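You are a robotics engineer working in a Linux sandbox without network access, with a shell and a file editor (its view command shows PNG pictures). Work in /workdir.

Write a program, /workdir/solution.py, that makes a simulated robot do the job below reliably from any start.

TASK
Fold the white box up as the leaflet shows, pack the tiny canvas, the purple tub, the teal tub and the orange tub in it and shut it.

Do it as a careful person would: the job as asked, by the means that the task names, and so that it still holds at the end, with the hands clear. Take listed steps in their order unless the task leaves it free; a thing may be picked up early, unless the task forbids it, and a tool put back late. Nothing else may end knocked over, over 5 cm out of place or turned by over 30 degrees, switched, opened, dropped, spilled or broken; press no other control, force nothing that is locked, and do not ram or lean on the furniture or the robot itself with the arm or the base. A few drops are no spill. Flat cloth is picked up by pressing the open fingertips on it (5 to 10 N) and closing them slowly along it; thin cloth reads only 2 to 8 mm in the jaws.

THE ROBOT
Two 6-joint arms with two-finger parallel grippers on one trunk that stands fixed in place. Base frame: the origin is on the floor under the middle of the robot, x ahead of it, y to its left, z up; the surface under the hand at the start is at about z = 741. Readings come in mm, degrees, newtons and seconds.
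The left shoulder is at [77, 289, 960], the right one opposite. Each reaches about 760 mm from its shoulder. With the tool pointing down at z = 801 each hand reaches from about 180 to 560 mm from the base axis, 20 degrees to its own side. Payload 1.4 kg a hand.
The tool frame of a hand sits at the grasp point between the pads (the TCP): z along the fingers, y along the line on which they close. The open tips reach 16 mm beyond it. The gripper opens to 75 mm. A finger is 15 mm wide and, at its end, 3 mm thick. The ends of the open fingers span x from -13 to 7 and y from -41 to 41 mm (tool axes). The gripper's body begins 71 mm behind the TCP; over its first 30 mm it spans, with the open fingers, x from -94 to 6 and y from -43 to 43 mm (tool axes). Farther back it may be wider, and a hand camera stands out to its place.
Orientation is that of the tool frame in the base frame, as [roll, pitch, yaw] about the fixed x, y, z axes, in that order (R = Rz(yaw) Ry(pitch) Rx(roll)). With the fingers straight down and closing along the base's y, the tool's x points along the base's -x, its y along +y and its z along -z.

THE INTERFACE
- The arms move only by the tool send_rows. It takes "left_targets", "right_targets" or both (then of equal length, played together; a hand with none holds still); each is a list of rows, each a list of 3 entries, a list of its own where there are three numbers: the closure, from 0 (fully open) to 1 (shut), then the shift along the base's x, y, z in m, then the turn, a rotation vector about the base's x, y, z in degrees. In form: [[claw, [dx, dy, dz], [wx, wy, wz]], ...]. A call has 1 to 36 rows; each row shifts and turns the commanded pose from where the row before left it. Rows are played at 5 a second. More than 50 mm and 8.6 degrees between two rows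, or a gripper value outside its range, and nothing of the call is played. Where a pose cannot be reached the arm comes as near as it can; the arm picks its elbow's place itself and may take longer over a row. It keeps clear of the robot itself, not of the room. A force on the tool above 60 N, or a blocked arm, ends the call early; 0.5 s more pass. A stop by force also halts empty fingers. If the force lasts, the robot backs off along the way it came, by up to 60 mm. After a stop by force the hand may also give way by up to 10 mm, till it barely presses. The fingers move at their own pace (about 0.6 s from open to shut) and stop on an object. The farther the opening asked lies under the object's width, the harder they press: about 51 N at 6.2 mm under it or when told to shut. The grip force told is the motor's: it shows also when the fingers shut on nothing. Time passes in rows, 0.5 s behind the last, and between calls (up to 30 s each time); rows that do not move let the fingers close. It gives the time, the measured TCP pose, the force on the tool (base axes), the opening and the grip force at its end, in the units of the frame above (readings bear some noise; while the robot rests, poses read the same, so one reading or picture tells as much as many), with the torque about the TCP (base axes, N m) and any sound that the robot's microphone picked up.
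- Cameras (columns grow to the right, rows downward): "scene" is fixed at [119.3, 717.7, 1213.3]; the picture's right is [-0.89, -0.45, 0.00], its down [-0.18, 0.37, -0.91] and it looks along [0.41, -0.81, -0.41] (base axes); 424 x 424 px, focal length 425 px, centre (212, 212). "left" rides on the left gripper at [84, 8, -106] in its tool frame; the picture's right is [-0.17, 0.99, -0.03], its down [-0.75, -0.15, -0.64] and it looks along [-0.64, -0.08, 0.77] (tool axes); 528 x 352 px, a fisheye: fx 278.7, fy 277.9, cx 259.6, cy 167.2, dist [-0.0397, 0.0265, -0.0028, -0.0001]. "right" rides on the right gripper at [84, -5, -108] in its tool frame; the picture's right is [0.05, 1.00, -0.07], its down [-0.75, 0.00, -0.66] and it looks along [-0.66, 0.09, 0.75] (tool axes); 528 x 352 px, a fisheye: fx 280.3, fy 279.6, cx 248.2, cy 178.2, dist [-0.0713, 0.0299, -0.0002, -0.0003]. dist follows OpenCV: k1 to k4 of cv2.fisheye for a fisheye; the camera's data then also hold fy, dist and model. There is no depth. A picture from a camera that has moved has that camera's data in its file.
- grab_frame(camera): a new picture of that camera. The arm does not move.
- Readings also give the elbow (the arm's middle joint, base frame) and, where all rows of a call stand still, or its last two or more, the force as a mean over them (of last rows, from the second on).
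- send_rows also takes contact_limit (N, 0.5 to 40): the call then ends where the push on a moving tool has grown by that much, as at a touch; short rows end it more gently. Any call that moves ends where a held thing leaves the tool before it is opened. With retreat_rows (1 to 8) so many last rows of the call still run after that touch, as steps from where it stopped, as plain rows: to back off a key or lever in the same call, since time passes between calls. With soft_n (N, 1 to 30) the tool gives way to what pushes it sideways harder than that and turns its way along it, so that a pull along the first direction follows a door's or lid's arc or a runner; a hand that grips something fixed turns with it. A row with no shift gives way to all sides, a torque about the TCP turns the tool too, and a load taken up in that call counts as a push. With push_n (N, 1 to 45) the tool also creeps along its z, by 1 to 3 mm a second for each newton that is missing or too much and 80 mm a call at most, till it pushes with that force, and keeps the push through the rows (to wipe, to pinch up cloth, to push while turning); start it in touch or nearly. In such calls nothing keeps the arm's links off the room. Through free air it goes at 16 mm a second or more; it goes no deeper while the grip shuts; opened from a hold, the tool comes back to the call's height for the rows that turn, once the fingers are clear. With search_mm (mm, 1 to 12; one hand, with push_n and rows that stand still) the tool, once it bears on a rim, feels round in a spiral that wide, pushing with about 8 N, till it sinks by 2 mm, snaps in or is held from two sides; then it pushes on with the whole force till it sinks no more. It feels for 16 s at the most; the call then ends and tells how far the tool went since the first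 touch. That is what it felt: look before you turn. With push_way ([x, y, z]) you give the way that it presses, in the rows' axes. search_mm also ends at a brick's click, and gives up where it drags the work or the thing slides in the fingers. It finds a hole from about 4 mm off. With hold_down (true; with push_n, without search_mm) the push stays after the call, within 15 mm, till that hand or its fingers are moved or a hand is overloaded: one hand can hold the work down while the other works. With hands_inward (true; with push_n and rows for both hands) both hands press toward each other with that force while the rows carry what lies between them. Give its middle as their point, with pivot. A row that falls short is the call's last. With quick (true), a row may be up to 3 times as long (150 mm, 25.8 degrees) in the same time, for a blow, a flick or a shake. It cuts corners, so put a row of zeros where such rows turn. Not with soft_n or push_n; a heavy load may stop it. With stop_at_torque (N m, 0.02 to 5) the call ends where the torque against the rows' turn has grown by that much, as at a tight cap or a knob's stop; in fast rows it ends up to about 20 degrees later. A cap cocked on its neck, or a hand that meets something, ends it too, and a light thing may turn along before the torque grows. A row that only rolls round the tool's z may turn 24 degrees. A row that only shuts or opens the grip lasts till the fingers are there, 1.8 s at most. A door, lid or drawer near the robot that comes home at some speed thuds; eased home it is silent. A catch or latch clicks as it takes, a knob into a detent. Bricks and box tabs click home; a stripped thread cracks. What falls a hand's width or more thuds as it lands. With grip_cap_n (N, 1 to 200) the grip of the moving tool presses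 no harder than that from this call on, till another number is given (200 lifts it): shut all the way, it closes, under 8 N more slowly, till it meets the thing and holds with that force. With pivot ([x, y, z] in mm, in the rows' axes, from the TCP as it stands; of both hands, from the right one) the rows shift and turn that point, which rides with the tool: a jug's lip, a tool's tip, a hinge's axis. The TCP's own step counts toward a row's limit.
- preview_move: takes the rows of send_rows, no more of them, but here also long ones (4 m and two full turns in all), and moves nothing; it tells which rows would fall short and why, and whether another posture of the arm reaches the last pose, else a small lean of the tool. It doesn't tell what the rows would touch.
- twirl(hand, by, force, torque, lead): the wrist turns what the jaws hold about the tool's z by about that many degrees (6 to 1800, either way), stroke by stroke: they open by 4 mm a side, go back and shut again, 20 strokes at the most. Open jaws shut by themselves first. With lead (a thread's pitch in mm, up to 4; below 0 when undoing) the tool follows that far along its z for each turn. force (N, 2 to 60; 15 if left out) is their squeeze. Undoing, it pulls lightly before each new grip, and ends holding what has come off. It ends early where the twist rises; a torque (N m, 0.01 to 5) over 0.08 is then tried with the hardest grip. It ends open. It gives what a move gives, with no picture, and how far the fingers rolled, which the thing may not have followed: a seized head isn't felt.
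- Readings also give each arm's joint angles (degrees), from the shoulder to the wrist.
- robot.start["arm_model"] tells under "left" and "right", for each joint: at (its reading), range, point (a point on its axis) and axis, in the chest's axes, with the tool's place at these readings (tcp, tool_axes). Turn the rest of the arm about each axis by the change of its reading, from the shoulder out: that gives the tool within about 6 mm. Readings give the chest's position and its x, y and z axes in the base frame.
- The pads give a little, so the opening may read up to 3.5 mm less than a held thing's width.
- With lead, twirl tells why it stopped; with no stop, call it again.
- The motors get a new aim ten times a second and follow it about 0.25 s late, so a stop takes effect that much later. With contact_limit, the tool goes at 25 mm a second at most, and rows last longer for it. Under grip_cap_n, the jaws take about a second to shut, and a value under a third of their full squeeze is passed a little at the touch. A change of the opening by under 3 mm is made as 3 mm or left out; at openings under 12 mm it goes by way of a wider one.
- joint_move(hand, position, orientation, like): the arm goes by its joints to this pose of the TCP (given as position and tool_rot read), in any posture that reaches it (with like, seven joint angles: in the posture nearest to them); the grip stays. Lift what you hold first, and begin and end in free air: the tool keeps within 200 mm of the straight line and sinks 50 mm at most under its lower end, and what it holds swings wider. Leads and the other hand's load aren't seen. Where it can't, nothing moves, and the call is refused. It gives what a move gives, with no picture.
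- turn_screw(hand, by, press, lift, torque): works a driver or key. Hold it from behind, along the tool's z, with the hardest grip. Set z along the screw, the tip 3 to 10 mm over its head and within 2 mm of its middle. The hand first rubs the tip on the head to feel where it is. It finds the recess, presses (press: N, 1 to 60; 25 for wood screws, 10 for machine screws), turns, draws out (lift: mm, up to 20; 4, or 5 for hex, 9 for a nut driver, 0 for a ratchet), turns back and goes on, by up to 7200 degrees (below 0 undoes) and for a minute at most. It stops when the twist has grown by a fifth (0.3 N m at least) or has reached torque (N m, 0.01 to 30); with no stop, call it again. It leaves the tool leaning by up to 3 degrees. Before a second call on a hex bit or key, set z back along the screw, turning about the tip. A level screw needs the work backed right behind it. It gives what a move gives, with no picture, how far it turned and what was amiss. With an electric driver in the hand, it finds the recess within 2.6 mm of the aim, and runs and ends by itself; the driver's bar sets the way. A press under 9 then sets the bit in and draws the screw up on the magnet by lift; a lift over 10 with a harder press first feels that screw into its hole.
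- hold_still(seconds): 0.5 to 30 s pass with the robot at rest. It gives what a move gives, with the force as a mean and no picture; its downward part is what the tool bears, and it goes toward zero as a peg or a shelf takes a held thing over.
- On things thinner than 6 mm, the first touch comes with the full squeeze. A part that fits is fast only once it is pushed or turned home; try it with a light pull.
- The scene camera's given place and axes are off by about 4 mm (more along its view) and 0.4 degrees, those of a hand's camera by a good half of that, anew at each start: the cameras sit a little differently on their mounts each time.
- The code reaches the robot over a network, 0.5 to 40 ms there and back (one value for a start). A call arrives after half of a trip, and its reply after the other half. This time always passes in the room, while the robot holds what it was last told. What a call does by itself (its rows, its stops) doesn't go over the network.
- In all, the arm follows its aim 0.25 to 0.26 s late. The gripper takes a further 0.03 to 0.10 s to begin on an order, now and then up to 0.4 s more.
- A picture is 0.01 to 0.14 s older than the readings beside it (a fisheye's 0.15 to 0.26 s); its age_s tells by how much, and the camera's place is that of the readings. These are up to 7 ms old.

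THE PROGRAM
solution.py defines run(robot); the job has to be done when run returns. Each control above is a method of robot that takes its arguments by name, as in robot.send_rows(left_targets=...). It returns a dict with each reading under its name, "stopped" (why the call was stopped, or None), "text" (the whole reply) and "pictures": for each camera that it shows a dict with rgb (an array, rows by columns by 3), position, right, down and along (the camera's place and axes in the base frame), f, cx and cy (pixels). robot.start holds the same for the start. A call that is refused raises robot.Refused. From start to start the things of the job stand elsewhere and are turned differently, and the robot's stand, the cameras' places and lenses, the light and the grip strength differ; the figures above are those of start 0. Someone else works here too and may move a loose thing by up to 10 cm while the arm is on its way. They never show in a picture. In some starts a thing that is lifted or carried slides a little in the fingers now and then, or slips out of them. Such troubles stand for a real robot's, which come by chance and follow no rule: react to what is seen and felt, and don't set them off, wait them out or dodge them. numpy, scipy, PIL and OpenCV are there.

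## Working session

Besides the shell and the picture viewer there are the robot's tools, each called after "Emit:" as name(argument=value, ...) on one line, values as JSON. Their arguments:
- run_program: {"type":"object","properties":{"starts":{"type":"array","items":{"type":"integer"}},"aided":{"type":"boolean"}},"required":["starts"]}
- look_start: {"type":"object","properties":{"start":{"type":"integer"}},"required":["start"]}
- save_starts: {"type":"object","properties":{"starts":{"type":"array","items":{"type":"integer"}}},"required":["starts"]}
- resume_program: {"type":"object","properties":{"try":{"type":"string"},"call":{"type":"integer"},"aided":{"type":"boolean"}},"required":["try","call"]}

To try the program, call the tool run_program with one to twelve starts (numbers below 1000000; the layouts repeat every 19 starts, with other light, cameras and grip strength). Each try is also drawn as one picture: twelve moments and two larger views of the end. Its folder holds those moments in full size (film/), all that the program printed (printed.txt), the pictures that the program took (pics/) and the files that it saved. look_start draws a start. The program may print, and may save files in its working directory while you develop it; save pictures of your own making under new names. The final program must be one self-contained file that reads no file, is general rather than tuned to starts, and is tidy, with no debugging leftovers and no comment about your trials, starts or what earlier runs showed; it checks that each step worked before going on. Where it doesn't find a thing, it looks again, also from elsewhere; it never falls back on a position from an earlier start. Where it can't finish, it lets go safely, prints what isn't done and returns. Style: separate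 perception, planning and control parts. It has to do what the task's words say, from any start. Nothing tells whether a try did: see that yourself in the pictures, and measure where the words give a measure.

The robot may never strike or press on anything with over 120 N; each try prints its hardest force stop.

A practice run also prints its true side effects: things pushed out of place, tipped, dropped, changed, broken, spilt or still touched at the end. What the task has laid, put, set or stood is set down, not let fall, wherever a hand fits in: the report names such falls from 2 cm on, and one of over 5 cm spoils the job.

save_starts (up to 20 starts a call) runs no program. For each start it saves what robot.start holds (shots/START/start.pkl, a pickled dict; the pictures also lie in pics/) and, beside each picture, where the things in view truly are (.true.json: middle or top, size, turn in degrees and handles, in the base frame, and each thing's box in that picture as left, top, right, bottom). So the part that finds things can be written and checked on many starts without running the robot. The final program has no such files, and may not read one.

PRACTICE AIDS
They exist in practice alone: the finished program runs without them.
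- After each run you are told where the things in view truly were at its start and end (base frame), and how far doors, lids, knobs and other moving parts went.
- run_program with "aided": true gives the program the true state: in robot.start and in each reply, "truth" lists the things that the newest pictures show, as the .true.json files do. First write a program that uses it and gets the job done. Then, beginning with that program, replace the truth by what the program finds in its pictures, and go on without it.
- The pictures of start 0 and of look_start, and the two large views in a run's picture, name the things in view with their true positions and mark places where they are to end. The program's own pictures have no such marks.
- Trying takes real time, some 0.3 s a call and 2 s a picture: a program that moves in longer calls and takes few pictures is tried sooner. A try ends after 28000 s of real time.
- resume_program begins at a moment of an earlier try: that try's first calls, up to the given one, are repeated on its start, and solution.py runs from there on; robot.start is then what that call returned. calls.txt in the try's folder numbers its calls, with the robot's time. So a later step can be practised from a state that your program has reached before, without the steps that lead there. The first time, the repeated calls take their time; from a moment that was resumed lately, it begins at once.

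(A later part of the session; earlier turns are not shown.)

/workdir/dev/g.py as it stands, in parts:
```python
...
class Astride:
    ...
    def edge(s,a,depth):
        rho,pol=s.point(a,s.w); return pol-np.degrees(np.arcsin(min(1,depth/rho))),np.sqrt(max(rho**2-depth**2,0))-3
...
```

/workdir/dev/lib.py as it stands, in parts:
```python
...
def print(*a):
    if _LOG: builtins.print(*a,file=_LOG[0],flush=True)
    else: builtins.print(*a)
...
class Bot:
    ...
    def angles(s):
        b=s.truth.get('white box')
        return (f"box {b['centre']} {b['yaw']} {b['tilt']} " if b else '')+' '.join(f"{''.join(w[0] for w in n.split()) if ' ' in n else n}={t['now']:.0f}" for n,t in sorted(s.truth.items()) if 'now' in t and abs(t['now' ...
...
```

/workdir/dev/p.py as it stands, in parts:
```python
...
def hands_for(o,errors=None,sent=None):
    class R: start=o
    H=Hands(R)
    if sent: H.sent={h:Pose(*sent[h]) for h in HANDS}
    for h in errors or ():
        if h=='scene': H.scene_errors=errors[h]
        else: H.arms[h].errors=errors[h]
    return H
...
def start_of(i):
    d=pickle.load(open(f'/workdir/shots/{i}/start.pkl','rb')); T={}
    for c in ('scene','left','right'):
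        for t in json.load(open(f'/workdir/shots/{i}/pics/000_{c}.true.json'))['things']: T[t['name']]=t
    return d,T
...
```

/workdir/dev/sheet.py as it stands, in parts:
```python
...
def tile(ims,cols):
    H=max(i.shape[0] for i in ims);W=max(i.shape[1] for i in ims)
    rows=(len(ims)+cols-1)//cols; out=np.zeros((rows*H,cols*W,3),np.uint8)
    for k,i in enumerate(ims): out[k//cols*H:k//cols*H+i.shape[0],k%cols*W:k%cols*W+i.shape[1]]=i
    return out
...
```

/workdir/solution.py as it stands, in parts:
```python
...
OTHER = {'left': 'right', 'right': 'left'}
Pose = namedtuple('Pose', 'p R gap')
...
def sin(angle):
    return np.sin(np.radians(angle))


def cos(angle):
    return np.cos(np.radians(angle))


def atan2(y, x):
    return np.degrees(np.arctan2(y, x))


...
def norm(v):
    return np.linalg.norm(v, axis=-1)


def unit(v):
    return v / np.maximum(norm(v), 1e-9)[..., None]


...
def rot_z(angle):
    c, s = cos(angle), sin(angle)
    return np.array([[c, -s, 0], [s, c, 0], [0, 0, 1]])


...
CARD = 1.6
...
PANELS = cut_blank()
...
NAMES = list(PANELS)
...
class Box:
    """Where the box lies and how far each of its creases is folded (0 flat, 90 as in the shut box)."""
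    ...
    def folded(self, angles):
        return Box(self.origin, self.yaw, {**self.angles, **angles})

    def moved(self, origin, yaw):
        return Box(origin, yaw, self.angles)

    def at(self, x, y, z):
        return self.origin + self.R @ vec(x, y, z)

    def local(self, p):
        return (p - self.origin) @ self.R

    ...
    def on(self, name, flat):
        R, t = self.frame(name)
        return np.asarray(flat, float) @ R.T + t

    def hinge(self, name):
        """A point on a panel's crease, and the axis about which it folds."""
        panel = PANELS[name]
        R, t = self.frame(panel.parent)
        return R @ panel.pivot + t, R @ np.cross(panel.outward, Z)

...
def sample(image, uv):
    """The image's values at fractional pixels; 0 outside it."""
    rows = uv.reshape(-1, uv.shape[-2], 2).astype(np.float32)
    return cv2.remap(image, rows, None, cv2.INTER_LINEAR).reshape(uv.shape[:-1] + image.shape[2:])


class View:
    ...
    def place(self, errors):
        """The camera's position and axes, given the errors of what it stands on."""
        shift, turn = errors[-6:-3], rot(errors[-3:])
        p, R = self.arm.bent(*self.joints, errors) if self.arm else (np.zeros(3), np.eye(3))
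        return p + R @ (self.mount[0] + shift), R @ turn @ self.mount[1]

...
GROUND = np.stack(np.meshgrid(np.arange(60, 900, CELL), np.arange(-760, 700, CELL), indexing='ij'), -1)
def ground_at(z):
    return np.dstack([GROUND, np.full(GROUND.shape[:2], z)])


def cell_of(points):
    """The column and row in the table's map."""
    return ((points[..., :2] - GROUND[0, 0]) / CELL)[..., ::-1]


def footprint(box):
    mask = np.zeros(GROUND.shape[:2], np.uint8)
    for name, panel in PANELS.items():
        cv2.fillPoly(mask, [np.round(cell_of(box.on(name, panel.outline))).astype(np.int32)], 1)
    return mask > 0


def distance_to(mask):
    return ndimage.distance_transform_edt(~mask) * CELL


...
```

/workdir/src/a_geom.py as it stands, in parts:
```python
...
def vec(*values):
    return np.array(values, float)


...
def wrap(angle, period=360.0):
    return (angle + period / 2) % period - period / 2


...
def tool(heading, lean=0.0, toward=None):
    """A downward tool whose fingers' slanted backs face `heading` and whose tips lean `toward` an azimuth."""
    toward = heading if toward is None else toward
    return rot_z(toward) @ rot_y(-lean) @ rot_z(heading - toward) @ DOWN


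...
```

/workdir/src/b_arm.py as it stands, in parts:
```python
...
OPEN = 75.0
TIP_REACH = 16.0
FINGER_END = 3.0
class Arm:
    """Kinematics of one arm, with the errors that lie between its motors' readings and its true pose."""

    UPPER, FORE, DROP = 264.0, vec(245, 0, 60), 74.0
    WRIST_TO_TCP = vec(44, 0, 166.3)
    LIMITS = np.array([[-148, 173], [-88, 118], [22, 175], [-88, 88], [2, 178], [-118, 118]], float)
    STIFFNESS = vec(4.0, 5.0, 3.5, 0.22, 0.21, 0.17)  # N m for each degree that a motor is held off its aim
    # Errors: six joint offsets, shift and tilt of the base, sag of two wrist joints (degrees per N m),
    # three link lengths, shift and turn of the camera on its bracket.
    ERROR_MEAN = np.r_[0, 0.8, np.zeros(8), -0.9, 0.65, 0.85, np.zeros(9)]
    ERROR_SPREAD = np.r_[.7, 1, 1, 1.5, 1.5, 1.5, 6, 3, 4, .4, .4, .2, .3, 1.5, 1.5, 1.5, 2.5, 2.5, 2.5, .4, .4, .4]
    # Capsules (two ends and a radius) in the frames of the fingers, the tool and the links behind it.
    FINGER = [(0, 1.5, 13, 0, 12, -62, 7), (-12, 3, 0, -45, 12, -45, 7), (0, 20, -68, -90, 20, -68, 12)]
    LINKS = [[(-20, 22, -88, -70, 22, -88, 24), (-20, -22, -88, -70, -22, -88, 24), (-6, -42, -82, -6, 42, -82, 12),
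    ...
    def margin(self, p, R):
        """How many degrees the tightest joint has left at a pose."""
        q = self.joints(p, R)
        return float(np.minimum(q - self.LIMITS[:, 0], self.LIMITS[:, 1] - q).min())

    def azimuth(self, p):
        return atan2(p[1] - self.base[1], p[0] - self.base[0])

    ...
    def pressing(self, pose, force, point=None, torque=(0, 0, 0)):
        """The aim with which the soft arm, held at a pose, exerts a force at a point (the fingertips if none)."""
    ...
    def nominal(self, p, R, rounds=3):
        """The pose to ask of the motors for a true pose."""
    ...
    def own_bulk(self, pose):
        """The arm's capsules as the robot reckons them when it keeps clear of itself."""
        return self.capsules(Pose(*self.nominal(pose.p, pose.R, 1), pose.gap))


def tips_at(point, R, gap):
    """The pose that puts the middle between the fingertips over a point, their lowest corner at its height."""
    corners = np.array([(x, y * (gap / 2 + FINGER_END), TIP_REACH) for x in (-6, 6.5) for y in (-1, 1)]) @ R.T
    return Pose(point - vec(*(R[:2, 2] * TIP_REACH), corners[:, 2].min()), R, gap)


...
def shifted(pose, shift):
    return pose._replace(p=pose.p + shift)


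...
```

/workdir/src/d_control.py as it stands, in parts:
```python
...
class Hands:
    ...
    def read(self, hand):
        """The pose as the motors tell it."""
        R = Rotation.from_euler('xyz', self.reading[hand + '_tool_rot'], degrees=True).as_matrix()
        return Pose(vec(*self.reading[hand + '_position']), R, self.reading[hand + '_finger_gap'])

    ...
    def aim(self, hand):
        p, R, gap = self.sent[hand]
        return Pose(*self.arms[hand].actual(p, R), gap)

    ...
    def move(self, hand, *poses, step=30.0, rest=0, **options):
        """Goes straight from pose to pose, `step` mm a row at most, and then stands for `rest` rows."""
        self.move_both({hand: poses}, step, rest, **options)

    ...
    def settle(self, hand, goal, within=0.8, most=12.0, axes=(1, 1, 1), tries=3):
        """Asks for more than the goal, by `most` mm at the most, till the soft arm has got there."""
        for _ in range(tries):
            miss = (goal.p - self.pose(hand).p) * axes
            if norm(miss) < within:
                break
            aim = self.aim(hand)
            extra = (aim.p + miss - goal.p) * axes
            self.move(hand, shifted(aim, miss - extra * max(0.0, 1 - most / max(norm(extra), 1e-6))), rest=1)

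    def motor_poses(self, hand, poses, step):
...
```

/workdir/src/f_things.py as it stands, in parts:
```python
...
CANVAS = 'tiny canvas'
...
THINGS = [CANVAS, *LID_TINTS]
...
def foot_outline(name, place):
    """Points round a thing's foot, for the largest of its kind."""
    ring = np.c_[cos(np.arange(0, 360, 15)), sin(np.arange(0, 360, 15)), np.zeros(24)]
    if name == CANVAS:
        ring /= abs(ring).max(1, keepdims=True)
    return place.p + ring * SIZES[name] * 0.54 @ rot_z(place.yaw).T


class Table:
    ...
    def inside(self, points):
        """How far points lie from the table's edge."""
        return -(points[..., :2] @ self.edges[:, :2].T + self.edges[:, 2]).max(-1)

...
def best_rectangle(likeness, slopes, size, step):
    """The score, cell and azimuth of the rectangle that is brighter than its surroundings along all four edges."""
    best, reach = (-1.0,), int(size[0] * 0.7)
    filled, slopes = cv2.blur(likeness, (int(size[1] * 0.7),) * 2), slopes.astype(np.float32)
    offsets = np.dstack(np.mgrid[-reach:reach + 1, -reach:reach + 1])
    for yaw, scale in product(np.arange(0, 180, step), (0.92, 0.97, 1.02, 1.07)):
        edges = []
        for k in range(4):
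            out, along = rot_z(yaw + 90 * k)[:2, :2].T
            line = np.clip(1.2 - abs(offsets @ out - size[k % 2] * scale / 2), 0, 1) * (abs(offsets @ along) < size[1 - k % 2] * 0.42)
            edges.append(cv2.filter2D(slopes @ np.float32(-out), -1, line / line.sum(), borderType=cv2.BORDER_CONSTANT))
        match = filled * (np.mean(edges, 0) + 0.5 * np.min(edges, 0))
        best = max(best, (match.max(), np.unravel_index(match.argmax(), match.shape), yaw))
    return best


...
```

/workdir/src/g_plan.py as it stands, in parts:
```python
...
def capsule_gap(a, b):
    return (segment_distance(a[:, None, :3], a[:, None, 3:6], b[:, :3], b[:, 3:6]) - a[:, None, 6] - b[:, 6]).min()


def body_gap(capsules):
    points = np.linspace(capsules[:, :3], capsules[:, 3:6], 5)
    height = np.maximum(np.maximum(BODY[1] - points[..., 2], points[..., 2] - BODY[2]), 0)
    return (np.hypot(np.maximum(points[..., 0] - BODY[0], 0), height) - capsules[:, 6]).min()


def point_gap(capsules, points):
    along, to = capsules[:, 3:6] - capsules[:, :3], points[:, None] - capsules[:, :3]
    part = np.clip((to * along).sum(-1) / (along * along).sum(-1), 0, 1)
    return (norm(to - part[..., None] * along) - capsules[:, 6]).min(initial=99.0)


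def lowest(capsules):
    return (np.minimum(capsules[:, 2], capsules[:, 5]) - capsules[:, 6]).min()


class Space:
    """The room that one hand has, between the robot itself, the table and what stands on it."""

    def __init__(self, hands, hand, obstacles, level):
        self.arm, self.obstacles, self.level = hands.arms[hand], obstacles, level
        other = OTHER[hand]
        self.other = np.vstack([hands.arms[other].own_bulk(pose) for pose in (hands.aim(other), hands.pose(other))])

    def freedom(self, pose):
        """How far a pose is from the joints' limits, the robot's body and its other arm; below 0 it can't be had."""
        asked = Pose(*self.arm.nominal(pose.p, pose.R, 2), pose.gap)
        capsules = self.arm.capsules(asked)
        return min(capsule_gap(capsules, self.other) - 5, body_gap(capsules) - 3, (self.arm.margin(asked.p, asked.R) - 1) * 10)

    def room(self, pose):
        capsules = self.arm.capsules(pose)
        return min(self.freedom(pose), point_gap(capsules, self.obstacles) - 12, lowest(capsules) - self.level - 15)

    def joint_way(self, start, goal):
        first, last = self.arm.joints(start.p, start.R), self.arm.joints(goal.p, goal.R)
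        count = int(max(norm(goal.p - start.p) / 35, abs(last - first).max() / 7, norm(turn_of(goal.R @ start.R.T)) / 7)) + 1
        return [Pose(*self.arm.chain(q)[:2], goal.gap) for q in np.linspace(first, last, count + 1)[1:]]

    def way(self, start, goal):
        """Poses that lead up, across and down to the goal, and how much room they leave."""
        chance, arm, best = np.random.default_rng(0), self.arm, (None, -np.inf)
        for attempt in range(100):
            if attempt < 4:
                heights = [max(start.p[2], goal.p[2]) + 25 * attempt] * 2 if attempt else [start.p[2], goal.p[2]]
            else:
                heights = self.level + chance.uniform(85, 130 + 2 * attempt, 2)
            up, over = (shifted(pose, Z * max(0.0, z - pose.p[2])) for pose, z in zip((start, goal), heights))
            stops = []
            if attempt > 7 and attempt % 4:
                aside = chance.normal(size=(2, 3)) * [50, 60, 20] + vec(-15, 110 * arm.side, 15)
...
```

```bash
cd /workdir && sed -i 's/match = filled \* (np.mean(edges, 0) + 0.5 \* np.min(edges, 0))/match = filled * (0.5 * np.mean(edges, 0) + np.min(edges, 0))/' src/f_things.py && cd dev && ls ../shots | tr '\n' ' ' && cat > m5.py <<'E'
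from p import *
import os
for i in sorted(map(int,os.listdir('/workdir/shots')),key=lambda i:(i%19,i)):
    d,T=start_of(i); H=hands_for(d)
    o=f"{i:3d} box {T['white box']['centre'][:2]} {wrap(T['white box']['yaw']+180)}"
    for n in THINGS:
        if n not in T: o+=' ?'; continue
        t=T[n]; p=vec(*t['centre']); best=None
        for lean in (0,12,24,36,47):
            for off in (0,8,-8,16,-16,25,-25) if lean==47 else (0,):
              for h,arm in H.arms.items():
                for hd in ([t['yaw']+off,t['yaw']+180+off] if n==CANVAS else [arm.azimuth(p)]):
                    if best is None and min(arm.margin(p+Z*k,tool(hd,lean)) for k in (0,30))>2: best=f'{h[0]}{lean}'+(f'/{off}' if off else '')
        o+=f" {n[:2]} {t['centre'][0]:.0f},{t['centre'][1]:.0f}"+(f"@{t['yaw']:.0f}" if n==CANVAS else '')+f" {best}"+'T'*(t['tilt']>0)
    print(o.replace('.0',''))
E
python3 m5.py
```

```text
0 1 10 11 12 13 14 15 16 17 18 19 2 3 4 5 6 7 8 9   0 box [419, 14] 2 ti 610,36@74 r47/-8 pu 638,-117 r36 te 730,181 None or 679,-1 None
 19 box [419, 14] 2 ti 610,36@74 r47/-8 pu 638,-117 r36 te 730,181 None or 679,-1 None
  1 box [263, 86] 4 ti 532,-3@-102 r24 pu 451,254 l0 te 555,-86 r24 or 428,118 l0
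  2 box [409, 265] 9 ti 602,-67@-103 r36 pu 611,159 l24 te 610,218 l24 or 647,41 l47
  3 box [322, -57] 18 ti 544,-168@15 r12 pu 587,81 l24 te 559,154 l12 or 515,-113 r12
  4 box [393, 187] 34 ti 573,-70@-168 r24 pu 585,173 l24T te 567,-187 r12 or 576,95 l24
  5 box [395, 99] 15 ti 591,-111@-126 r24T pu 626,175 l24 te 604,59 l36 or 513,269 l0
  6 box [365, -76] -8 ti 556,-198@-31 r12 pu 516,184 l0 te 606,21 l36 or 535,-259 r0
  7 box [257, -149] -37 ti 497,-185@129 r0 pu 473,0 l12 te 590,111 l24 or 528,29 l24
  8 box [306, 62] -12 ti 421,-264@92 r0 pu 499,192 l0 te 501,-29 r12 or 496,48 l12
  9 box [419, 12] -10 ti 665,-50@-134 r47 pu 759,263 None te 639,116 l36 or 629,188 l24
 10 box [406, 57] -11 ti 622,-292@-85 r47/16 pu 734,182 None te 651,-168 r36 or 608,-65 r36
 11 box [379, 136] 2 ti 520,-329@-7 r0 pu 561,151 l12 te 564,-135 r12 or 572,44 l24
 12 box [273, -55] -13 ti 407,-257@60 r0 pu 446,-151 r0 te 502,-16 r12 or 475,193 l0
 13 box [336, -132] -11 ti 482,-311@100 r0 pu 513,-143 r0 te 426,111 l0 or 538,-57 r12
 14 box [350, 135] -12 ti 433,-238@-144 r0 pu 458,-75 r0 te 520,38 l12 or 524,120 l12
 15 box [472, 23] -5 ti 656,30@-28 l47 pu 658,-52 r47 te 659,-138 r36 or 662,207 l36
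 16 box [272, 103] 0 ti 488,-49@84 r0 pu 498,31 l12 te 476,125 l0 or 506,-223 r0
 17 box [394, 122] 12 ti 579,-180@-136 r12 pu 600,-79 r24 te 607,5 l36 or 616,168 l24
 18 box [315, 19] -4 ti 576,-160@78 r0 pu 505,-183 r0 te 545,184 l12 or 508,-88 r12
```

```bash
cd /workdir/dev && ls ../runs/029_start11; ./l 29 | cut -c1-150 | grep -v placed | sed -E 's/\[3[0-9]{2} [0-9]+\]//' | awk 'NR<=60' | cut -c1-130; python3 -c "
from p import *
d,T=start_of(0); print([(j.get('range')) for j in d['arm_model']['left']['joints']] if 'joints' in d['arm_model']['left'] else d['arm_model']['left'])"
```

```text
calls.txt
film
film.png
log.txt
marks.pkl
pics
printed.txt
shots.pkl
solution.py
 [0 #275] drag  4.3 fs=78 ffe=-1 fbe=-1 ns=77 nw=89 
#278 t=347 press l aim [-4.5 0.9 -3.9] at [-0.3 0.4 3.1] F [1.2 -0.4 11.9] gap 74.9
#279 t=348 dragged l aim [-21 -9.3 -3.9] at [-8.8 -10.1 3.6] F [2.6 2.1 11.8] gap 74.6 
[1 #280] drag  3.6 fs=77 ffe=-1 fbe=-1 ns=77 
#281 t=350 dragged l aim [-19.2 -4 -3.9] at [-4.7 -7.1 4] F [3.7 1 10.7] gap 74.6 
[2 #282] drag  3.2 fs=77 ffe=-1 fbe=-1 ns=77 
#283 t=351 dragged l aim [-14.4 0.1 -3.9] at [2.9 -5.7 4.2] F [4.4 0.4 10.4] gap 74.6 
[3 #285]  3.0 fs=77 ffe=-1 fbe=-1 ns=77 
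#289 t=360 press l aim [1.2 146 -13.3] at [-1.9 124.9 3.4] F [0.3 -0.4 18.6] gap 0.0 
[4 #290] far back ear  3.0 fs=77 ffe=-1 ns=77 nw=89 
plan hop right clearance -92
ERR (Trouble('the right hand cannot reach [480 -58 835]'), [528, 689, 667, 523, 378, 381, 406])

{'at': [31.63, 16.85, 0.0, 84.17, 78.9, 90.11, 31.5], 'range': [[-148.0, 173.0], [-88.0, 118.0], [0.0, 0.0], [2.0, 175.0], [-88.0, 88.0], [2.0, 178.0], [-118.0, 118.0]], 'point': [[60.0, 300.0, -40.9], [77.0, 289.5, 0.0], [77.0, 289.5, 0.0], [142.2, 249.3, 252.7], [356.7, 117.2, 264.7], [390.4, 96.5, 190.8], [356.9, 117.2, 155.4]], 'axis': [[0.0, 0.0, -1.0], [0.5245, 0.8514, 0.0], [0.0, 0.0, 0.0], [0.5245, 0.8514, 0.0], [0.5245, 0.8514, 0.0], [0.8514, -0.5245, 0.0014], [-0.0022, -0.0009, 1.0]], 'slides': [False, False, False, False, False, False, False], 'tcp': [313.2, 117.4, 24.3], 'tool_axes': [[-1.0, 0.0023, -0.0022], [0.0023, 1.0, 0.0009], [0.0022, 0.0009, -1.0]]}
```

Emit:
save_starts(starts=[28,47,1909,190009,23,1904])

```text
shots/28: start.pkl, pics/000_scene.true.json, pics/000_right.true.json, pics/000_left.true.json
shots/47: start.pkl, pics/000_scene.true.json, pics/000_right.true.json, pics/000_left.true.json
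shots/1909: start.pkl, pics/000_scene.true.json, pics/000_right.true.json, pics/000_left.true.json
shots/190009: start.pkl, pics/000_scene.true.json, pics/000_right.true.json, pics/000_left.true.json
shots/23: start.pkl, pics/000_scene.true.json, pics/000_right.true.json, pics/000_left.true.json
shots/1904: start.pkl, pics/000_scene.true.json, pics/000_right.true.json, pics/000_left.true.json
```

```bash
cd /workdir/dev && python3 m5.py | grep -E "^ *(4|23|1904|9|28|47|1909|190009) "; for r in 024 025 026 027 028; do echo == $r; sed -n '/^START/,$p' ../runs/${r}_start11/solution.py | grep -E "lift\(|finish\(|stroke\(|RESUME=" | grep -v "^def " | cut -c1-170; done; ./l 28 | grep -v placed | cut -c1-140 | head -50
```

```text
  4 box [393, 187] 34 ti 573,-70@-168 r24 pu 585,173 l24T te 567,-187 r12 or 576,95 l24
 23 box [393, 187] 34 ti 573,-70@-168 r24 pu 584,173 l24T te 567,-187 r12 or 576,95 l24
1904 box [393, 187] 34 ti 573,-70@-168 r24 pu 584,173 l24T te 567,-187 r12 or 576,95 l24
  9 box [419, 12] -10 ti 665,-50@-134 r47 pu 759,263 None te 639,116 l36 or 629,188 l24
 28 box [419, 12] -10 ti 665,-50@-134 r47 pu 759,263 None te 639,116 l36 or 629,188 l24
 47 box [419, 12] -10 ti 665,-50@-134 r47 pu 759,263 None te 639,116 l36 or 629,188 l24
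1909 box [419, 12] -10 ti 665,-50@-134 r47 pu 759,263 None te 639,116 l36 or 629,188 l24
190009 box [419, 12] -10 ti 665,-50@-134 r47 pu 759,263 None te 639,116 l36 or 629,188 l24
== 024
START=11; RESUME=(17,11)
== 025
START=11; RESUME=(24,66)
== 026
START=11; RESUME=(17,11)
    lift(d,H,'near side',200,(68,68,65,62,59,56))
    lift(d,H,'far side',7,(0,)*6,slow=True)
    lift(d,H,'top',200,(68,68,68,65,62,59))
    lift(d,H,'flap',7,(0,)*6)
    lift(d,H,'near wing',10,(50,)*6)
    lift(d,H,'far wing',7,(50,)*6,slow=True)
== 027
START=11; RESUME=(17,11)
== 028
START=11; RESUME=(27,232)
        d.only=[n]; finish(d,H,n,goal,need)
 [0 #233] far wing [386 76] 4.6 fw=54 
[1 #238] top [165 9 26 18] gap 25.1 f 1.1 Fz 24 pin [-1 -2.3] [388 76] 4.5 fw=165 
[2 #240] [387 76] 4.3 fw=91 
[3 #242] near wing [387 76] 4.3 nw=42 
[4 #249] top [165 21 14 24] gap 16.0 f 19.4 Fz 27 pin [5 0.9] [385 77] 4.4 nw=161 
[5 #251] [385 77] 4.3 nw=89 
[6 #254] near side [385 76] 4.3 
[7 #259] top [148 25 23 21] gap 22.7 f 5.9 Fz 20 pin [9.2 1.6] [383 75] 4.4 ns=142 
[8 #261] [384 76] 4.3 ns=77 
[9 #263] far side [384 76] 4.3 fs=69 
[10 #270] top [148 8 42 12] gap 41.7 f 0.1 Fz 24 pin [4.1 -1.2] [386 76] 4.4 fs=138 
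[11 #272] [385 76] 4.3 fs=78 
[12 #274] far front ear [385 76] 4.3 fs=78 ffe=-1 fbe=-1 ns=77 nw=89 
gap 1.1 
[13 #282] top 155 1.3 [-1.4 0.5 6.4] [400 59] 16.6 fs=87 ffe=140 fbe=-1 ns=77 nw=89 
[14 #286] rest [403 63] 14.1 fs=78 ffe=70 fbe=-1 ns=77 nw=89 
[15 #287] near front ear [403 63] 14.1 fs=78 ffe=70 fbe=-1 ns=77 nw=89 
plan hop left clearance -204
ERR (Trouble('the left hand cannot reach [299 133 839]'), [528, 679, 669, 523, 378, 381, 406])
```

```bash
cd /workdir/dev && ./l 44 | grep -v -E "placed|^gap" | cut -c1-150 | sed -E 's/ #[0-9]+\]/]/' | head -48; ./l 52 | cut -c1-150 | sed -E 's/ #[0-9]+\]/]/' | head -24; sed -n '/^START/,$p' ../runs/052_start11/solution.py | head -30 | cut -c1-260
```

```text
 [0] [371 64] 3.0 fs=77 ffe=-1 ns=77 
#289 t=359 press r aim [0.4 -186.6 -15.3] at [-3.1 -163.6 2.5] F [0.8 -0.2 19.3] gap 0.0 
[1] [371 64] 3.0 fs=77 ns=77 
[3] F 25 [-4.5 -0.5 22.4] [-46.7 27.1 22.9] [371 64] 3.0 ns=152 nfe=-20 
[5] rest [371 64] 3.0 ns=88 nfe=-8 
[6] [371 64] 3.0 ns=88 nfe=-8 
[8] F 25 [5.9 -1.4 26.9] [45.9 34.2 14.3] [371 64] 3.0 fs=154 ffe=-25 
[10] rest [371 64] 3.0 fs=90 ffe=-13 
[11] top [371 65] 3.0 
[12] closed gap 50.3 f 12.2 Fz 19 pin [2.3 0.6] [371 64] 3.0 inner=1 
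[13] top gap 49.3 f 6.6 Fz 16 pin [6.8 3.4] [371 64] 3.0 top=3 inner=45 
[14] open gap 75.0 f 0.1 Fz -1 pin [1 7.2] [370 64] 2.8 top=-2 inner=14 
[15] [370 64] 2.8 fbe=-13 nbe=-8 
#327 t=406 press l aim [3.5 120.9 -9.5] at [-1.6 111.9 2.1] F [0.1 0.2 19.2] gap 0.0 
[16] far back ear [370 64] 2.8 nbe=-8 
[17] top 165 1.7 [-2.3 3.2 8.2] [362 62] -1.8 fs=94 fbe=158 ns=87 
[18] rest [367 62] 0.8 fs=91 fbe=88 ns=87 
[19] near back ear [367 62] 0.8 fs=91 fbe=88 ns=87 
[20] top 165 1.1 [1.2 6.2 0.9] [366 61] 0.6 fs=91 fbe=88 ns=88 nbe=164 
[21] rest [366 61] 0.6 fs=91 fbe=88 ns=88 nbe=90 
[22] [365 61] 1.0 top=1 inner=14 fs=91 ffe=-13 ns=88 nfe=-8 
#351 t=452 press r aim [1.1 -190 -17] at [-3.5 -164.1 2.4] F [-0.4 -0.3 22.4] gap 0.0 
[23] far front ear [365 61] 0.9 top=1 inner=14 ffe=-13 nfe=-8 
[24] top 158 2.0 [-2.8 0.9 8.5] [360 63] 2.7 front=3 fs=92 ffe=155 TILT 3 
[25] rest [360 64] 2.6 front=1 fs=90 ffe=85 
[26] near front ear [360 64] 2.6 front=1 fs=90 ffe=85 
[27] top 158 1.0 [0.4 -0.6 -0.7] [359 64] 2.7 ns=90 nfe=158 
[28] rest [359 64] 2.7 ns=88 nfe=86 
[29] [358 65] 2.6 top=1 ffe=85 ns=88 nfe=86 
#374 t=494 press r aim [-8.5 -60.4 -17.2] at [-11.8 -37.5 1.1] F [0.1 1.3 19.6] gap 0.0 
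[30] front [358 65] 2.7 top=1 inner=14 fs=90 ffe=85 ns=88 nfe=86 
[31] (90, 60) err [-1.1 0.6 0.9] Fz 3.5 [358 65] 2.5 front=90 top=14 inner=47 fs=87 ffe=90 ns=87 nfe=90 
[32] (90, 88) err [-0.7 -2.5 0.1] Fz 3.1 [358 65] 2.5 front=88 top=14 inner=77 fs=87 ffe=90 ns=87 nfe=90 
[33] (90, 112) err [-0.4 -3.4 0.2] Fz 1.7 [358 65] 2.6 front=89 top=13 inner=105 fs=87 ffe=90 ns=87 nfe=90 
[34] (90, 140) err [0 -0.2 -0.8] Fz 2.3 [358 65] 2.6 front=90 top=10 inner=131 fs=87 ffe=90 ns=87 nfe=90 
#396 ['stopped in row 5 (left hand): the held thing left the tool; the commanded pose is now the measured one'] 
[35] lean [-1.2 0.1 1.9] 5.9 [358 65] 2.6 front=90 top=53 inner=126 fs=88 ffe=90 ns=88 nfe=90 
[36] 10 [-57.4 73.9 26.2] [5.3 -0.5 21.5] 6.0 [358 65] 2.8 front=90 top=56 inner=124 fs=88 ffe=90 ns=88 nfe=90 
[37] 3 [-58.6 74.6 23.1] [2.9 -0.1 28.1] 6.3 [358 65] 2.8 front=90 top=73 inner=108 fs=89 ffe=90 ns=89 nfe=90 
#404 ['heard: click, click'] 
[38] -3 [-59.7 75.4 20.4] [-0.3 -0.1 32.8] 6.4 [358 65] 2.8 front=90 top=89 inner=92 fs=89 ffe=90 ns=89 nfe=90 
[40] rest [358 66] 2.5 front=90 top=88 inner=91 fs=89 ns=89 nfe=90 
[41] [358 66] 2.5 front=90 top=88 inner=91 fs=89 ns=89 nfe=90 
[44] [358 67] 2.2 front=90 top=88 inner=92 fs=89 fbe=87 ns=89 nfe=90 nbe=90 

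 [0] [357 84] 2.0 back=48 lid=48 flap=62 fw=90 nw=89 
[2] (70, 48) err [-0.8 2.7 2.2] Fz 1.8 [357 84] 1.9 back=65 lid=53 flap=62 fw=90 nw=89 
[4] (91, 52) err [-0.7 0.8 1.4] Fz 0.9 [357 84] 1.9 back=84 lid=61 flap=62 nw=88 
[6] (91, 66) err [-0.5 0.2 0.4] Fz 1.3 [357 84] 1.9 back=87 lid=70 flap=78 fw=90 nw=88 
#512 t=621 tuck l aim [-0.6 65.3 95.3] at [0.7 66.4 93.1] F [0.6 1.3 0.4] gap 60.1 
[8] tuck [357 82] 2.2 back=86 lid=75 flap=83 fw=90 nw=88 
[10] (91, 73) err [-0.3 2.8 2.9] Fz 1.0 [357 83] 2.2 back=87 lid=82 flap=72 fw=90 nw=88 
[12] (91, 80) err [-0.7 3.9 3.2] Fz 2.4 [357 83] 2.2 back=88 lid=88 flap=50 fw=90 nw=88 
[13] out [357 83] 2.2 back=89 lid=86 flap=53 nw=88 
[15] (91, 86) err [-0.4 1.4 0.2] Fz 5.6 [358 81] 2.2 back=90 lid=87 flap=39 nw=88 
[17] (91, 91) err [0.9 1.2 -1.2] Fz 14.6 [358 81] 2.2 back=90 lid=88 flap=6 nw=88 
[19] 30 [358 81] 2.2 back=87 lid=82 flap=38 nw=88 
[22] rest [354 91] 1.9 back=87 lid=82 flap=40 nw=88 
[25] rest [354 91] 1.9 back=87 lid=82 flap=40 nw=88 

START=11; RESUME=(51,499)
def main(d,H):
    d.only=['back','lid','flap','far wing','near wing']
    b=d.look(); h=Rr; arm=H.arms[h]; bias=vec(0,0,0)
    def P(t,lean,gap,F=(0,0)):
        R=b.tool(0,lean,90); c=b.at(*t); return arm.pressing(Pose(c-R@vec(0,gap/2+1.5,16),R,gap),b.R@vec(0,*F),c)
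    def go(bk,l,r,lean,gap,F,left=None,servo=.6):
        t=lid_T(bk,l,r,2); H.move_both({h:[P(t+bias,lean,gap,F)],**({L:[left]} if left else {})},step=10,rest=1); p=H.pose(h); err=t-b.local(p.p+p.R@vec(0,p.gap/2+1.5,16)); bias[:]=np.clip(bias+servo*err,-8,8)
        d.look(Rr,L,tag=f'{bk,l} err {err} Fz {H.force(h)[2]}')
        if H.force(h)[2]>25 or d.r.tilt>15: raise Trouble('jam')
    def Q(y,z,lean=45):
        R=b.tool(-90,lean,-90); return Pose(b.at(0,y,z)-R[:,2]*16,R,60)
    def T(l,f,r=22,off=4): return Q(-79.7+152.1*sin(l)+r*sin(l+f)+off,52.8+152.1*cos(l)+r*cos(l+f)-4)
    st=P(lid_T(48,48,50,25),45,60); H.move(h,shifted(H.aim(h),-Y*90),shifted(st,vec(0,-40,60)),st); go(70,48,50,45,60,(1,0))
    for a in ((91,52,50,45,60,(1.5,-2)),(91,66,50,35,57,(1,-2))): go(*a)
    H.move(L,Q(125,45),T(64,60,off=25),T(64,102),step=10,rest=1); H.settle(L,T(64,102),within=1.5); d.say(L,'tuck'); d.look(Rr,L,tag='tuck'); bl=H.aim(L).p-T(64,102).p
    go(91,73,50,30,55,(2,-2),shifted(T(71,104),bl),0); go(91,80,50,25,55,(2,-2),shifted(T(79,104),bl),0); H.move(L,Q(110,70)); d.look(L,tag='out'); go(91,86,50,20,54,(1,-4)); go(91,91,50,15,53,(1,-8))
    H.move(h,H.aim(h),rest=25)
    H.grip(h,75); unpress(H,h,30); d.look(h,L,tag='30'); H.move(h,shifted(H.aim(h),vec(0,-60,110)),rest=25); d.look(h,L,'scene',tag='rest'); d.r.hold_still(seconds=20); d.look(h,L,'scene',tag='rest')
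```

```bash
cd /workdir && python3 - <<'E'
s=open('src/g_plan.py').read()
a=s.index("class Space:"); b=s.index("    def joint_way")
s=s[:a]+'''class Space:
    """The room that one hand has, between the robot itself, the table and what stands on it."""

    def __init__(self, hands, hand, obstacles, level, load=None, alone=False):
        self.arm, self.obstacles, self.level, self.load = hands.arms[hand], obstacles, level, load
        other = hands.arms[OTHER[hand]]
        poses = [rest_pose(other, level)] if alone else [hands.aim(OTHER[hand]), hands.pose(OTHER[hand])]
        self.other = np.vstack([other.own_bulk(pose) for pose in poses])

    def freedom(self, pose):
        """How far a pose is from the joints' limits, the robot's body and its other arm; below 0 it can't be had."""
        asked = Pose(*self.arm.nominal(pose.p, pose.R, 2), pose.gap)
        capsules = self.arm.capsules(asked)
        return min(capsule_gap(capsules, self.other) - 5, body_gap(capsules) - 3, (self.arm.margin(asked.p, asked.R) - 1) * 10)

    def fit(self, pose):
        """The room for a hand at work, whose fingers may come close to things."""
        capsules = self.arm.capsules(pose)
        return min(self.freedom(pose), point_gap(capsules[:6], self.obstacles) + 2, point_gap(capsules[6:], self.obstacles) - 4)

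    def room(self, pose):
        """The room for a hand on its way, with what it holds."""
        capsules = self.arm.capsules(pose)
        load = [np.r_[np.tile(pose.p + pose.R @ self.load[:3], 2), self.load[3]]] if self.load is not None else []
        return min(self.freedom(pose), point_gap(np.vstack([capsules, *load]), self.obstacles) - 12, lowest(capsules) - self.level - 12)

'''+s[b:]+'''

def rest_pose(arm, level):
    return Pose(vec(340, 380 * arm.side, level + 170), tool(-20 * arm.side, 15), OPEN)


def roomiest(rate, options, enough):
    """The first option that rates well enough, or else the best one; with its rating."""
    best = None, -np.inf
    for option in options:
        best = max(best, (option, rate(option)), key=lambda pair: pair[1])
        if best[1] >= enough:
            break
    return best


def watch_poses(target, heading, distance):
    """Poses from which the hand's camera has a point in view, just in front of the fingertips."""
    for turn, lean, more in product((0, 20, -20, 45, -45), (25, 12, 35), (0, 70, -50)):
        R = tool(heading + turn, lean)
        yield Pose(target - R @ (vec(84, 0, -107) + vec(-0.5, 0, 0.866) * (distance + more)), R, OPEN)
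'''
open('src/g_plan.py','w').write(s)
s=open('src/b_arm.py').read()
s=s.replace("[22, 175]","[17, 175]")
open('src/b_arm.py','w').write(s)
s=open('src/d_control.py').read()
s=s.replace("""            self.move(hand, shifted(aim, miss - extra * max(0.0, 1 - most / max(norm(extra), 1e-6))), rest=1)
""","""            aim = shifted(aim, miss - extra * max(0.0, 1 - most / max(norm(extra), 1e-6)))
            if self.arms[hand].reaches(aim):
                self.move(hand, aim, rest=1)
""")
open('src/d_control.py','w').write(s)
s=open('src/b_arm.py').read()
s=s.replace("""    def azimuth(self""","""    def reaches(self, pose, margin=1.0):
        return self.margin(*self.nominal(pose.p, pose.R)) > margin

    def azimuth(self""")
open('src/b_arm.py','w').write(s)
E
cat > src/h_layout.py <<'E'


# ==================================================================== planning: places and carrying

MIDDLE = vec(0, -65, 0)  # of the flat blank
# Round the box at its work place: the room that the hands need, and where the things go inside it.
WORK_ZONE = ConvexHull([(-200, -410), (80, -410), (170, -275), (170, 100), (90, 300), (-200, 300)]).equations
SLOTS = dict(zip(THINGS, [(26, -29), (32, 32), (-32, 32), (-44, -28)]))
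OPEN_TRAY = {**dict.fromkeys(NAMES[1:], 90.0), 'back': 30.0, 'lid': 0.0, 'flap': 60.0}
# Ways to hold a thing, by growing reach: the tool's lean, and how far the fingertips go past the thing's middle.
HOLDS = [(0, 0), (12, 2), (24, 4), (36, 6), (45, 6), (50, 4), (53, -2)]
Carry = namedtuple('Carry', 'cost name hand take put goal')


def work_place(table):
    """Where the box is best folded: in easy reach of both hands, on the table and clear of the leaflet."""
    def cost(box):
        near_edges = box.points(['near side', 'near wing'])
        leaflet = distance_to(table.taken)[footprint(box)].min() if table.taken.any() else 100
        return 0.4 * abs(box.origin[0] - 370) + max(0, -10 - table.inside(near_edges).min()) + max(0, 75 - leaflet)

    return min((Box((x, 65, table.level), 0) for x in range(355, 401, 5)), key=cost)


def part_way(box, goal, part):
    yaw = box.yaw + wrap(goal.yaw - box.yaw) * part
    return box.moved(box.at(*MIDDLE) * (1 - part) + goal.at(*MIDDLE) * part - rot_z(yaw) @ MIDDLE, yaw)


def grips(arm, name, place, hold):
    """Poses that hold a thing at a place, the likeliest first. The canvas turns a little to suit the fingers."""
    lean, past = hold
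    if name == CANVAS:
        ahead = arm.azimuth(place.p) + wrap(place.yaw - arm.azimuth(place.p), 180)
        headings, height, gap = [ahead + turn for turn in (0, 180, 8, -8, 16, -16)], 5, OPEN
    else:
        headings, height, gap = [arm.azimuth(place.p) + turn for turn in sorted(range(-105, 106, 15), key=abs)], 8, 64
    poses = [tips_at(place.p + vec(cos(heading) * past, sin(heading) * past, height), tool(heading, lean), gap) for heading in headings]
    return [pose for pose in poses if arm.reaches(pose)]


def backed(pose, distance=55.0):
    """The pose from which the fingers go straight in."""
    return shifted(pose, unit(Z * 0.3 - pose.R[:, 2]) * distance)


def lifted(pose):
    return shifted(pose, vec(*-pose.R[:2, 2] * 8, 18))


def plan_carry(spaces, name, place, goals, holds=HOLDS):
    """The easiest way to bring a thing to one of the goals, which come in the order of preference; or None."""
    plans = []
    for (hand, space), hold in product(spaces.items(), holds):
        if any(plan.cost < hold[0] * 0.1 for plan in plans):
            continue
        take, room = roomiest(lambda pose: min(space.fit(backed(pose, d)) for d in (0, 25, 55)), grips(space.arm, name, place, hold), 6)
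        for goal in goals if room > -4 else []:
            if norm((goal.p - space.arm.base)[:2]) > 520 + 4 * hold[0]:
                continue
            puts = [pose._replace(gap=SIZES[name][1] + 14) for pose in grips(space.arm, name, goal, hold)
                    if name != CANVAS or abs(pose.R[:, 1] @ rot_z(goal.yaw)[:, 0]) < 0.01]
            put, more = roomiest(lambda pose: min(space.fit(shifted(pose, Z * z)) for z in (0, 25, 60)), puts, 4)
            if more > -2:
                detour = norm(goal.p - place.p) - norm(goals[0].p - place.p)
                plans.append(Carry(hold[0] * 0.1 + detour * 0.02 + max(0, 6 - room) + max(0, 4 - more), name, hand, take, put, goal))
                break
    return min(plans, key=lambda plan: plan.cost, default=None)


class Parking:
    """Where things can wait while the box is drawn to its work place and folded there."""

    def __init__(self, world, work, arms):
        self.world, self.work, self.arms = world, work, arms
        swept = np.any([footprint(part_way(world.box, work, part)) for part in np.linspace(0, 1, 9)], 0)
        zone = (work.local(ground_at(0))[..., :2] @ WORK_ZONE[:, :2].T + WORK_ZONE[:, 2]).max(-1)
        self.clear = np.minimum(distance_to(swept) - 12, zone).astype(np.float32)

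    def allows(self, name, place, spare=0.0):
        return sample(self.clear, cell_of(foot_outline(name, place))).min() > spare

    def places(self, name, relay=False):
        """Free places that a hand reaches with little lean, the nearest first; for a relay, that both hands reach."""
        table, things = self.world.table, self.world.things
        free = (distance_to(~table.bare) > 50) & (distance_to(table.taken) > 80) & (abs(GROUND[..., 1] + 130) < 410)
        points = ground_at(table.level)[::3, ::3][free[::3, ::3]]
        distances = np.array([norm((points - arm.base)[:, :2]) for arm in self.arms])
        easy = (distances.max(0) < 560 if relay else distances.min(0) < 565) & (points[:, 0] > 290)
        for other in things.keys() - {name}:
            easy &= norm(points - things[other].p) > 42 + (SIZES[name][0] + SIZES[other][0]) / 2
        places = [Place(p, self.arms[k].azimuth(p)) for p, k in zip(points[easy], distances.argmin(0)[easy])]
        return sorted((place for place in places if relay or self.allows(name, place, 8)), key=lambda place: norm(place.p - things[name].p))
E
cat > src/i_folds.py <<'E'


# ================================================================================ planning: folding

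PIN_FORCE = 18.0
# For each panel that one hand folds alone: the hand, which way it faces, where along the crease, the panel's width.
Stance = namedtuple('Stance', 'hand facing along width')
STANCES = {'far side': Stance('left', -90, -20, 52.0), 'near side': Stance('left', 90, 20, 52.0),
           'far wing': Stance('right', 90, 16, 45.3), 'near wing': Stance('right', -90, -16, 45.3),
           'flap': Stance('right', 90, 0, 45.2), 'top': Stance('left', -90, -35, 54.3)}


class Astride:
    """One fingertip pins the card down, `inset` behind a crease, while the other finger takes the panel up and over."""

    def __init__(self, arm, box, name, inset):
        self.arm, self.inset, (_, self.facing, along, self.width) = arm, inset, STANCES[name]
        crease, axis = box.hinge(name)
        self.outward = unit(np.cross(Z, axis))
        self.pin = vec(*(crease + axis * along - self.outward * (inset + FINGER_END))[:2], box.origin[2] + CARD)

    def pose(self, lean, gap, force=0.0, share=0.0, squeeze=0.0):
        """The hand rolled about its pinning tip; `share` of its force bears on the other tip."""
        azimuth, across = atan2(self.outward[1], self.outward[0]), self.outward * cos(lean) + Z * sin(lean)
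        R = tool(azimuth + self.facing, lean, azimuth)
        pose = Pose(self.pin + across * (FINGER_END + gap / 2) - R[:, 2] * TIP_REACH, R, gap - squeeze)
        return self.arm.pressing(pose, -Z * force, self.pin + across * gap * share) if force else pose

    def polar(self, angle, radius):
        """The distance and elevation, from the pin, of a point on the panel's outer face."""
        out = self.inset + FINGER_END + radius * cos(angle) + CARD / 2 * sin(angle)
        up = radius * sin(angle) - CARD / 2 * (1 + cos(angle))
        return np.hypot(out, up), atan2(up, out)

    def pry(self, top):
        """The ways up and back down for a panel that lies flat, held by its cut edge alone."""
        gap = self.width + self.inset
        return ([self.pose(lean, gap, PIN_FORCE, squeeze=3) for lean in np.linspace(0, top, 7)],
                [self.pose(top, gap + 8, PIN_FORCE), self.pose(top * 0.6, 70, PIN_FORCE), self.pose(4, OPEN, PIN_FORCE)])

    def stroke(self, start, goal):
        """The ways over and back for a panel that stands open, and the angle that it gets to."""
        most_lean = next((lean for lean in range(56, 28, -4) if all(
            self.arm.reaches(self.pose(lean, gap, PIN_FORCE), 3) for gap in (30, 60))), 28)
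        height = self.polar(start, self.width)[0] * sin(self.polar(start, self.width)[1])
        over, reached, lean, gap = [], start, 0.0, 70.0
        for angle in np.arange(start, min(goal, 150), 6.0):
            distance, elevation = self.polar(angle, self.width)
            depth = min(height - np.clip((angle - max(start, 50)) / 3.5, 0, 9), distance)
            roll = elevation - np.degrees(np.arcsin(depth / distance))
            if roll > most_lean or angle > 90 + roll:
                break
            reached, lean, gap = angle, roll, np.sqrt(distance ** 2 - depth ** 2) - FINGER_END
            over.append(self.pose(lean, gap, PIN_FORCE, squeeze=np.clip((70 - angle) / 10, 0, 3)))
        if 84 + lean < reached < goal:  # the panel lies along the finger, whose tip now pushes it on
            radius = (self.inset + FINGER_END) * sin(max(lean, 8))
            for angle in np.linspace(reached, goal, 5)[1:]:
                distance, lean = self.polar(angle, radius)
                reached, gap = angle, distance - FINGER_END
                over.append(self.pose(lean, gap, PIN_FORCE + 3, (angle - 90) / 230))
        back = np.linspace((max(lean, 30), min(gap + 4, OPEN)), (20, OPEN), 6)
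        return over, [self.pose(*step, PIN_FORCE) for step in back] + [self.pose(1, OPEN, PIN_FORCE)], reached


def springs_back_to(angle):
    return 0.58 * (angle - 12)


def side_pose(box, name, angle):
    """Shut fingertips on the outer face of a side wall."""
    side = PANELS[name].outward[0]
    point = box.at(side * (86 + 42 * cos(angle) + 4 * sin(angle)), 25, CARD / 2 + 42 * sin(angle) - cos(angle))
    return tips_at(point, box.tool(-90, 8 * (side < 0), 0), 0)


def ear_pose(box, name, gap, angles):
    """The fingers on either side of an ear's upper edge."""
    side, end = np.sign(PANELS[name].pivot[:2])
    box = box.folded(angles)
    return Pose(box.on(name, (side * 136.8, end * 110, CARD / 2)), box.tool(side * end * (max(box.angles[name], 35) - 90), 12 * (side > 0), 0), gap)


def beyond_wall(end, wall, panel, radius, top=0.0):
    """The y and z of a fingertip on the panel that follows the front wall (`end` 1) or the back wall (-1)."""
    slope = wall + panel
    return vec(end * (79.7 + 52 * cos(wall) + top * cos(wall + 12) + radius * cos(slope) + 2 * sin(slope)),
               CARD / 2 + 52 * sin(wall) + top * sin(wall + 12) + radius * sin(slope) - cos(slope))


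# Stations of a fingertip that pushes a wall up and the panel beyond it over: their two angles, the tip's
# distance from the crease, the tool's lean, the fingers' gap, and the push along the box's y and z.
ROLLING = [(3, 55, 31, 40, 0, -2, 0.5), (25, 52, 33, 40, 0, -1.5, 0.3), (50, 52, 33, 35, 0, -1.7, 0),
           (72, 52, 33, 25, 30, -1.5, -0.8), (88, 52, 33, 15, 55, -1.3, -1.3), (90, 60, 33, 5, 55, -1.3, -2.5),
           (90, 68, 33, 0, 55, -1, -3), (90, 77, 33, 0, 55, -0.5, -3), (90, 88, 33, 0, 55, -0.3, -3.5),
           (90, 100, 33, 0, 50, 0, -3.5), (90, 112, 33, 0, 45, 0.3, -3.5), (90, 125, 33, 0, 36, 0.5, -4),
           (90, 140, 33, 0, 26, 0.5, -3)]
RAISING = [(25, 8, 122, 48, 0, 0.7, 0.3), (45, 8, 118, 45, 0, 0.7, 0.3), (70, 8, 118, 35, 0, 0.7, 0.3),
           (90, 8, 118, 30, 0, 0.7, 0.3), (70, 5, 118, 35, 0, 0, 0), (45, 5, 118, 45, 0, 0, 0), (18, 5, 118, 48, 0, 0, 0)]
SWINGING = [(40, 5, 115, 48, 0, 0.5, 0.3), (60, 8, 100, 45, 30, 1, 0.3), (80, 10, 70, 45, 60, 1.3, -0.3),
            (90, 14, 52, 45, 60, 2, -0.8), (91, 25, 50, 45, 60, 2, -1.5), (91, 38, 50, 45, 60, 2, -1.5),
            (91, 52, 50, 45, 60, 1.5, -2)]
TUCKING = [(92, 62, 50, 35, 54, 3, -1), (92, 71, 50, 30, 54, 3, -2), (91, 80, 50, 25, 54, 3, -2)]
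CLOSING = [(91, 86, 50, 20, 54, 1, -4), (91, 91, 50, 15, 53, 1, -8)]
E
sed -n '/^START/,$p' runs/050_start11/solution.py | head -30 | cut -c1-240 | grep -v "def go\|t=lid_T\|d.look(Rr,L,tag=f\|raise Tr\|def P\|R=b.tool(0,lean,90)"; cd dev; ./l 50 | cut -c1-130 | sed -E 's/ #[0-9]+\]/]/' | head -20;  ./l 53 | cut -c1-130 | sed -E 's/ #[0-9]+\]/]/' | head -20
```

```text
START=11; RESUME=(49,473)
def main(d,H):
    d.only=['back','lid','flap','far wing','near wing']
    b=d.look(); h=Rr; arm=H.arms[h]; bias=vec(0,6,6)
    def Q(y,z,lean=45):
        R=b.tool(-90,lean,-90); return Pose(b.at(0,y,z)-R[:,2]*16,R,60)
    def T(l,f,r=22,off=4): return Q(-79.7+152.1*sin(l)+r*sin(l+f)+off,52.8+152.1*cos(l)+r*cos(l+f)-4)
    p=H.aim(h); bias=b.local(p.p)-b.local(P(lid_T(91,66,50,2),35,57,(1,-2)).p); log(bias)
    H.move(L,Q(110,50),T(64,82,off=25),T(64,108),step=10,rest=1); H.settle(L,T(64,108),within=1.5); d.say(L,'tuck'); d.look(Rr,L,tag='tuck'); bl=H.aim(L).p-T(64,108).p
    go(91,73,50,30,55,(2,-2),shifted(T(71,108),bl)); go(91,80,50,25,55,(2,-2),shifted(T(78,108),bl)); H.move(L,Q(110,70)); d.look(L,tag='out'); go(91,86,50,20,54,(1,-4)); go(91,91,50,15,53,(1,-8))
    H.grip(h,75); unpress(H,h,30); d.look(h,L,tag='30'); H.move(h,shifted(H.aim(h),vec(0,-60,110)),rest=25); d.look(h,L,'scene',tag='rest')
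 [0] [360 67] 2.5 back=90 lid=64 flap=82 fw=90 nw=89 
[-1.6 2.3 6.4]
#477 t=594 tuck l aim [0 59.9 96.4] at [0.3 63.9 94.2] F [-0.5 1.2 -0.2] gap 60.1 
[2] tuck [359 68] 2.5 back=90 lid=64 flap=117 fw=90 nw=89 
[4] (91, 73) err [2.2 3 -3.1] Fz 3.1 [359 69] 3.2 back=90 lid=68 flap=117 fw=90 nw=89 
[6] (91, 80) err [2.3 3 -3.5] Fz 5.5 [359 69] 3.2 back=90 lid=76 flap=110 fw=90 nw=89 
[7] out [359 71] 3.2 back=90 lid=77 flap=98 fw=90 nw=89 
[9] (91, 86) err [0.2 2.6 0.2] Fz 1.5 [360 70] 3.1 back=89 lid=89 flap=91 fw=90 nw=89 
[11] (91, 91) err [1.6 1.5 0] Fz 6.5 [360 70] 3.1 back=90 lid=92 flap=88 nw=89 
[13] 30 [358 87] 2.6 back=85 lid=65 flap=84 fw=90 nw=89 
[16] rest [358 88] 2.5 back=82 lid=55 flap=84 fw=90 nw=89 

 [0] [357 88] 2.5 back=84 lid=61 flap=62 
[-1 -2.1 1.3] 
[2] tuck [357 87] 2.3 back=84 lid=61 flap=85 
#513 t=622 tuck l aim [0.1 50.9 115.2] at [-0.7 52.9 112] F [-0.5 1 -0.3] gap 60.1 
[4] tuck [357 87] 2.4 back=84 lid=61 flap=109 
[6] (92, 62) err [-0.6 2.1 -0.5] Fz 0.1 [357 92] 2.8 back=85 lid=68 flap=108 
[8] (92, 71) err [-0.5 1 -1] Fz 1.5 [357 92] 2.9 back=86 lid=76 flap=101 
[10] (91, 80) err [-1 0.2 -1.2] Fz 2.5 [357 91] 2.9 back=87 lid=83 flap=110 
[11] out [357 91] 2.9 back=87 lid=83 flap=93 
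[13] (91, 86) err [-1.5 4.6 2.6] Fz 1.9 [357 91] 2.9 back=88 lid=93 flap=87 
[15] (91, 91) err [-0.3 1.5 0.9] Fz 9.3 [357 91] 2.9 back=90 lid=92 
[17] 30 [357 91] 2.9 back=88 lid=92 flap=88 
[20] rest [355 96] 1.7 back=88 lid=92 flap=88 
[23] rest [355 96] 1.7 back=88 lid=92 flap=88 
```

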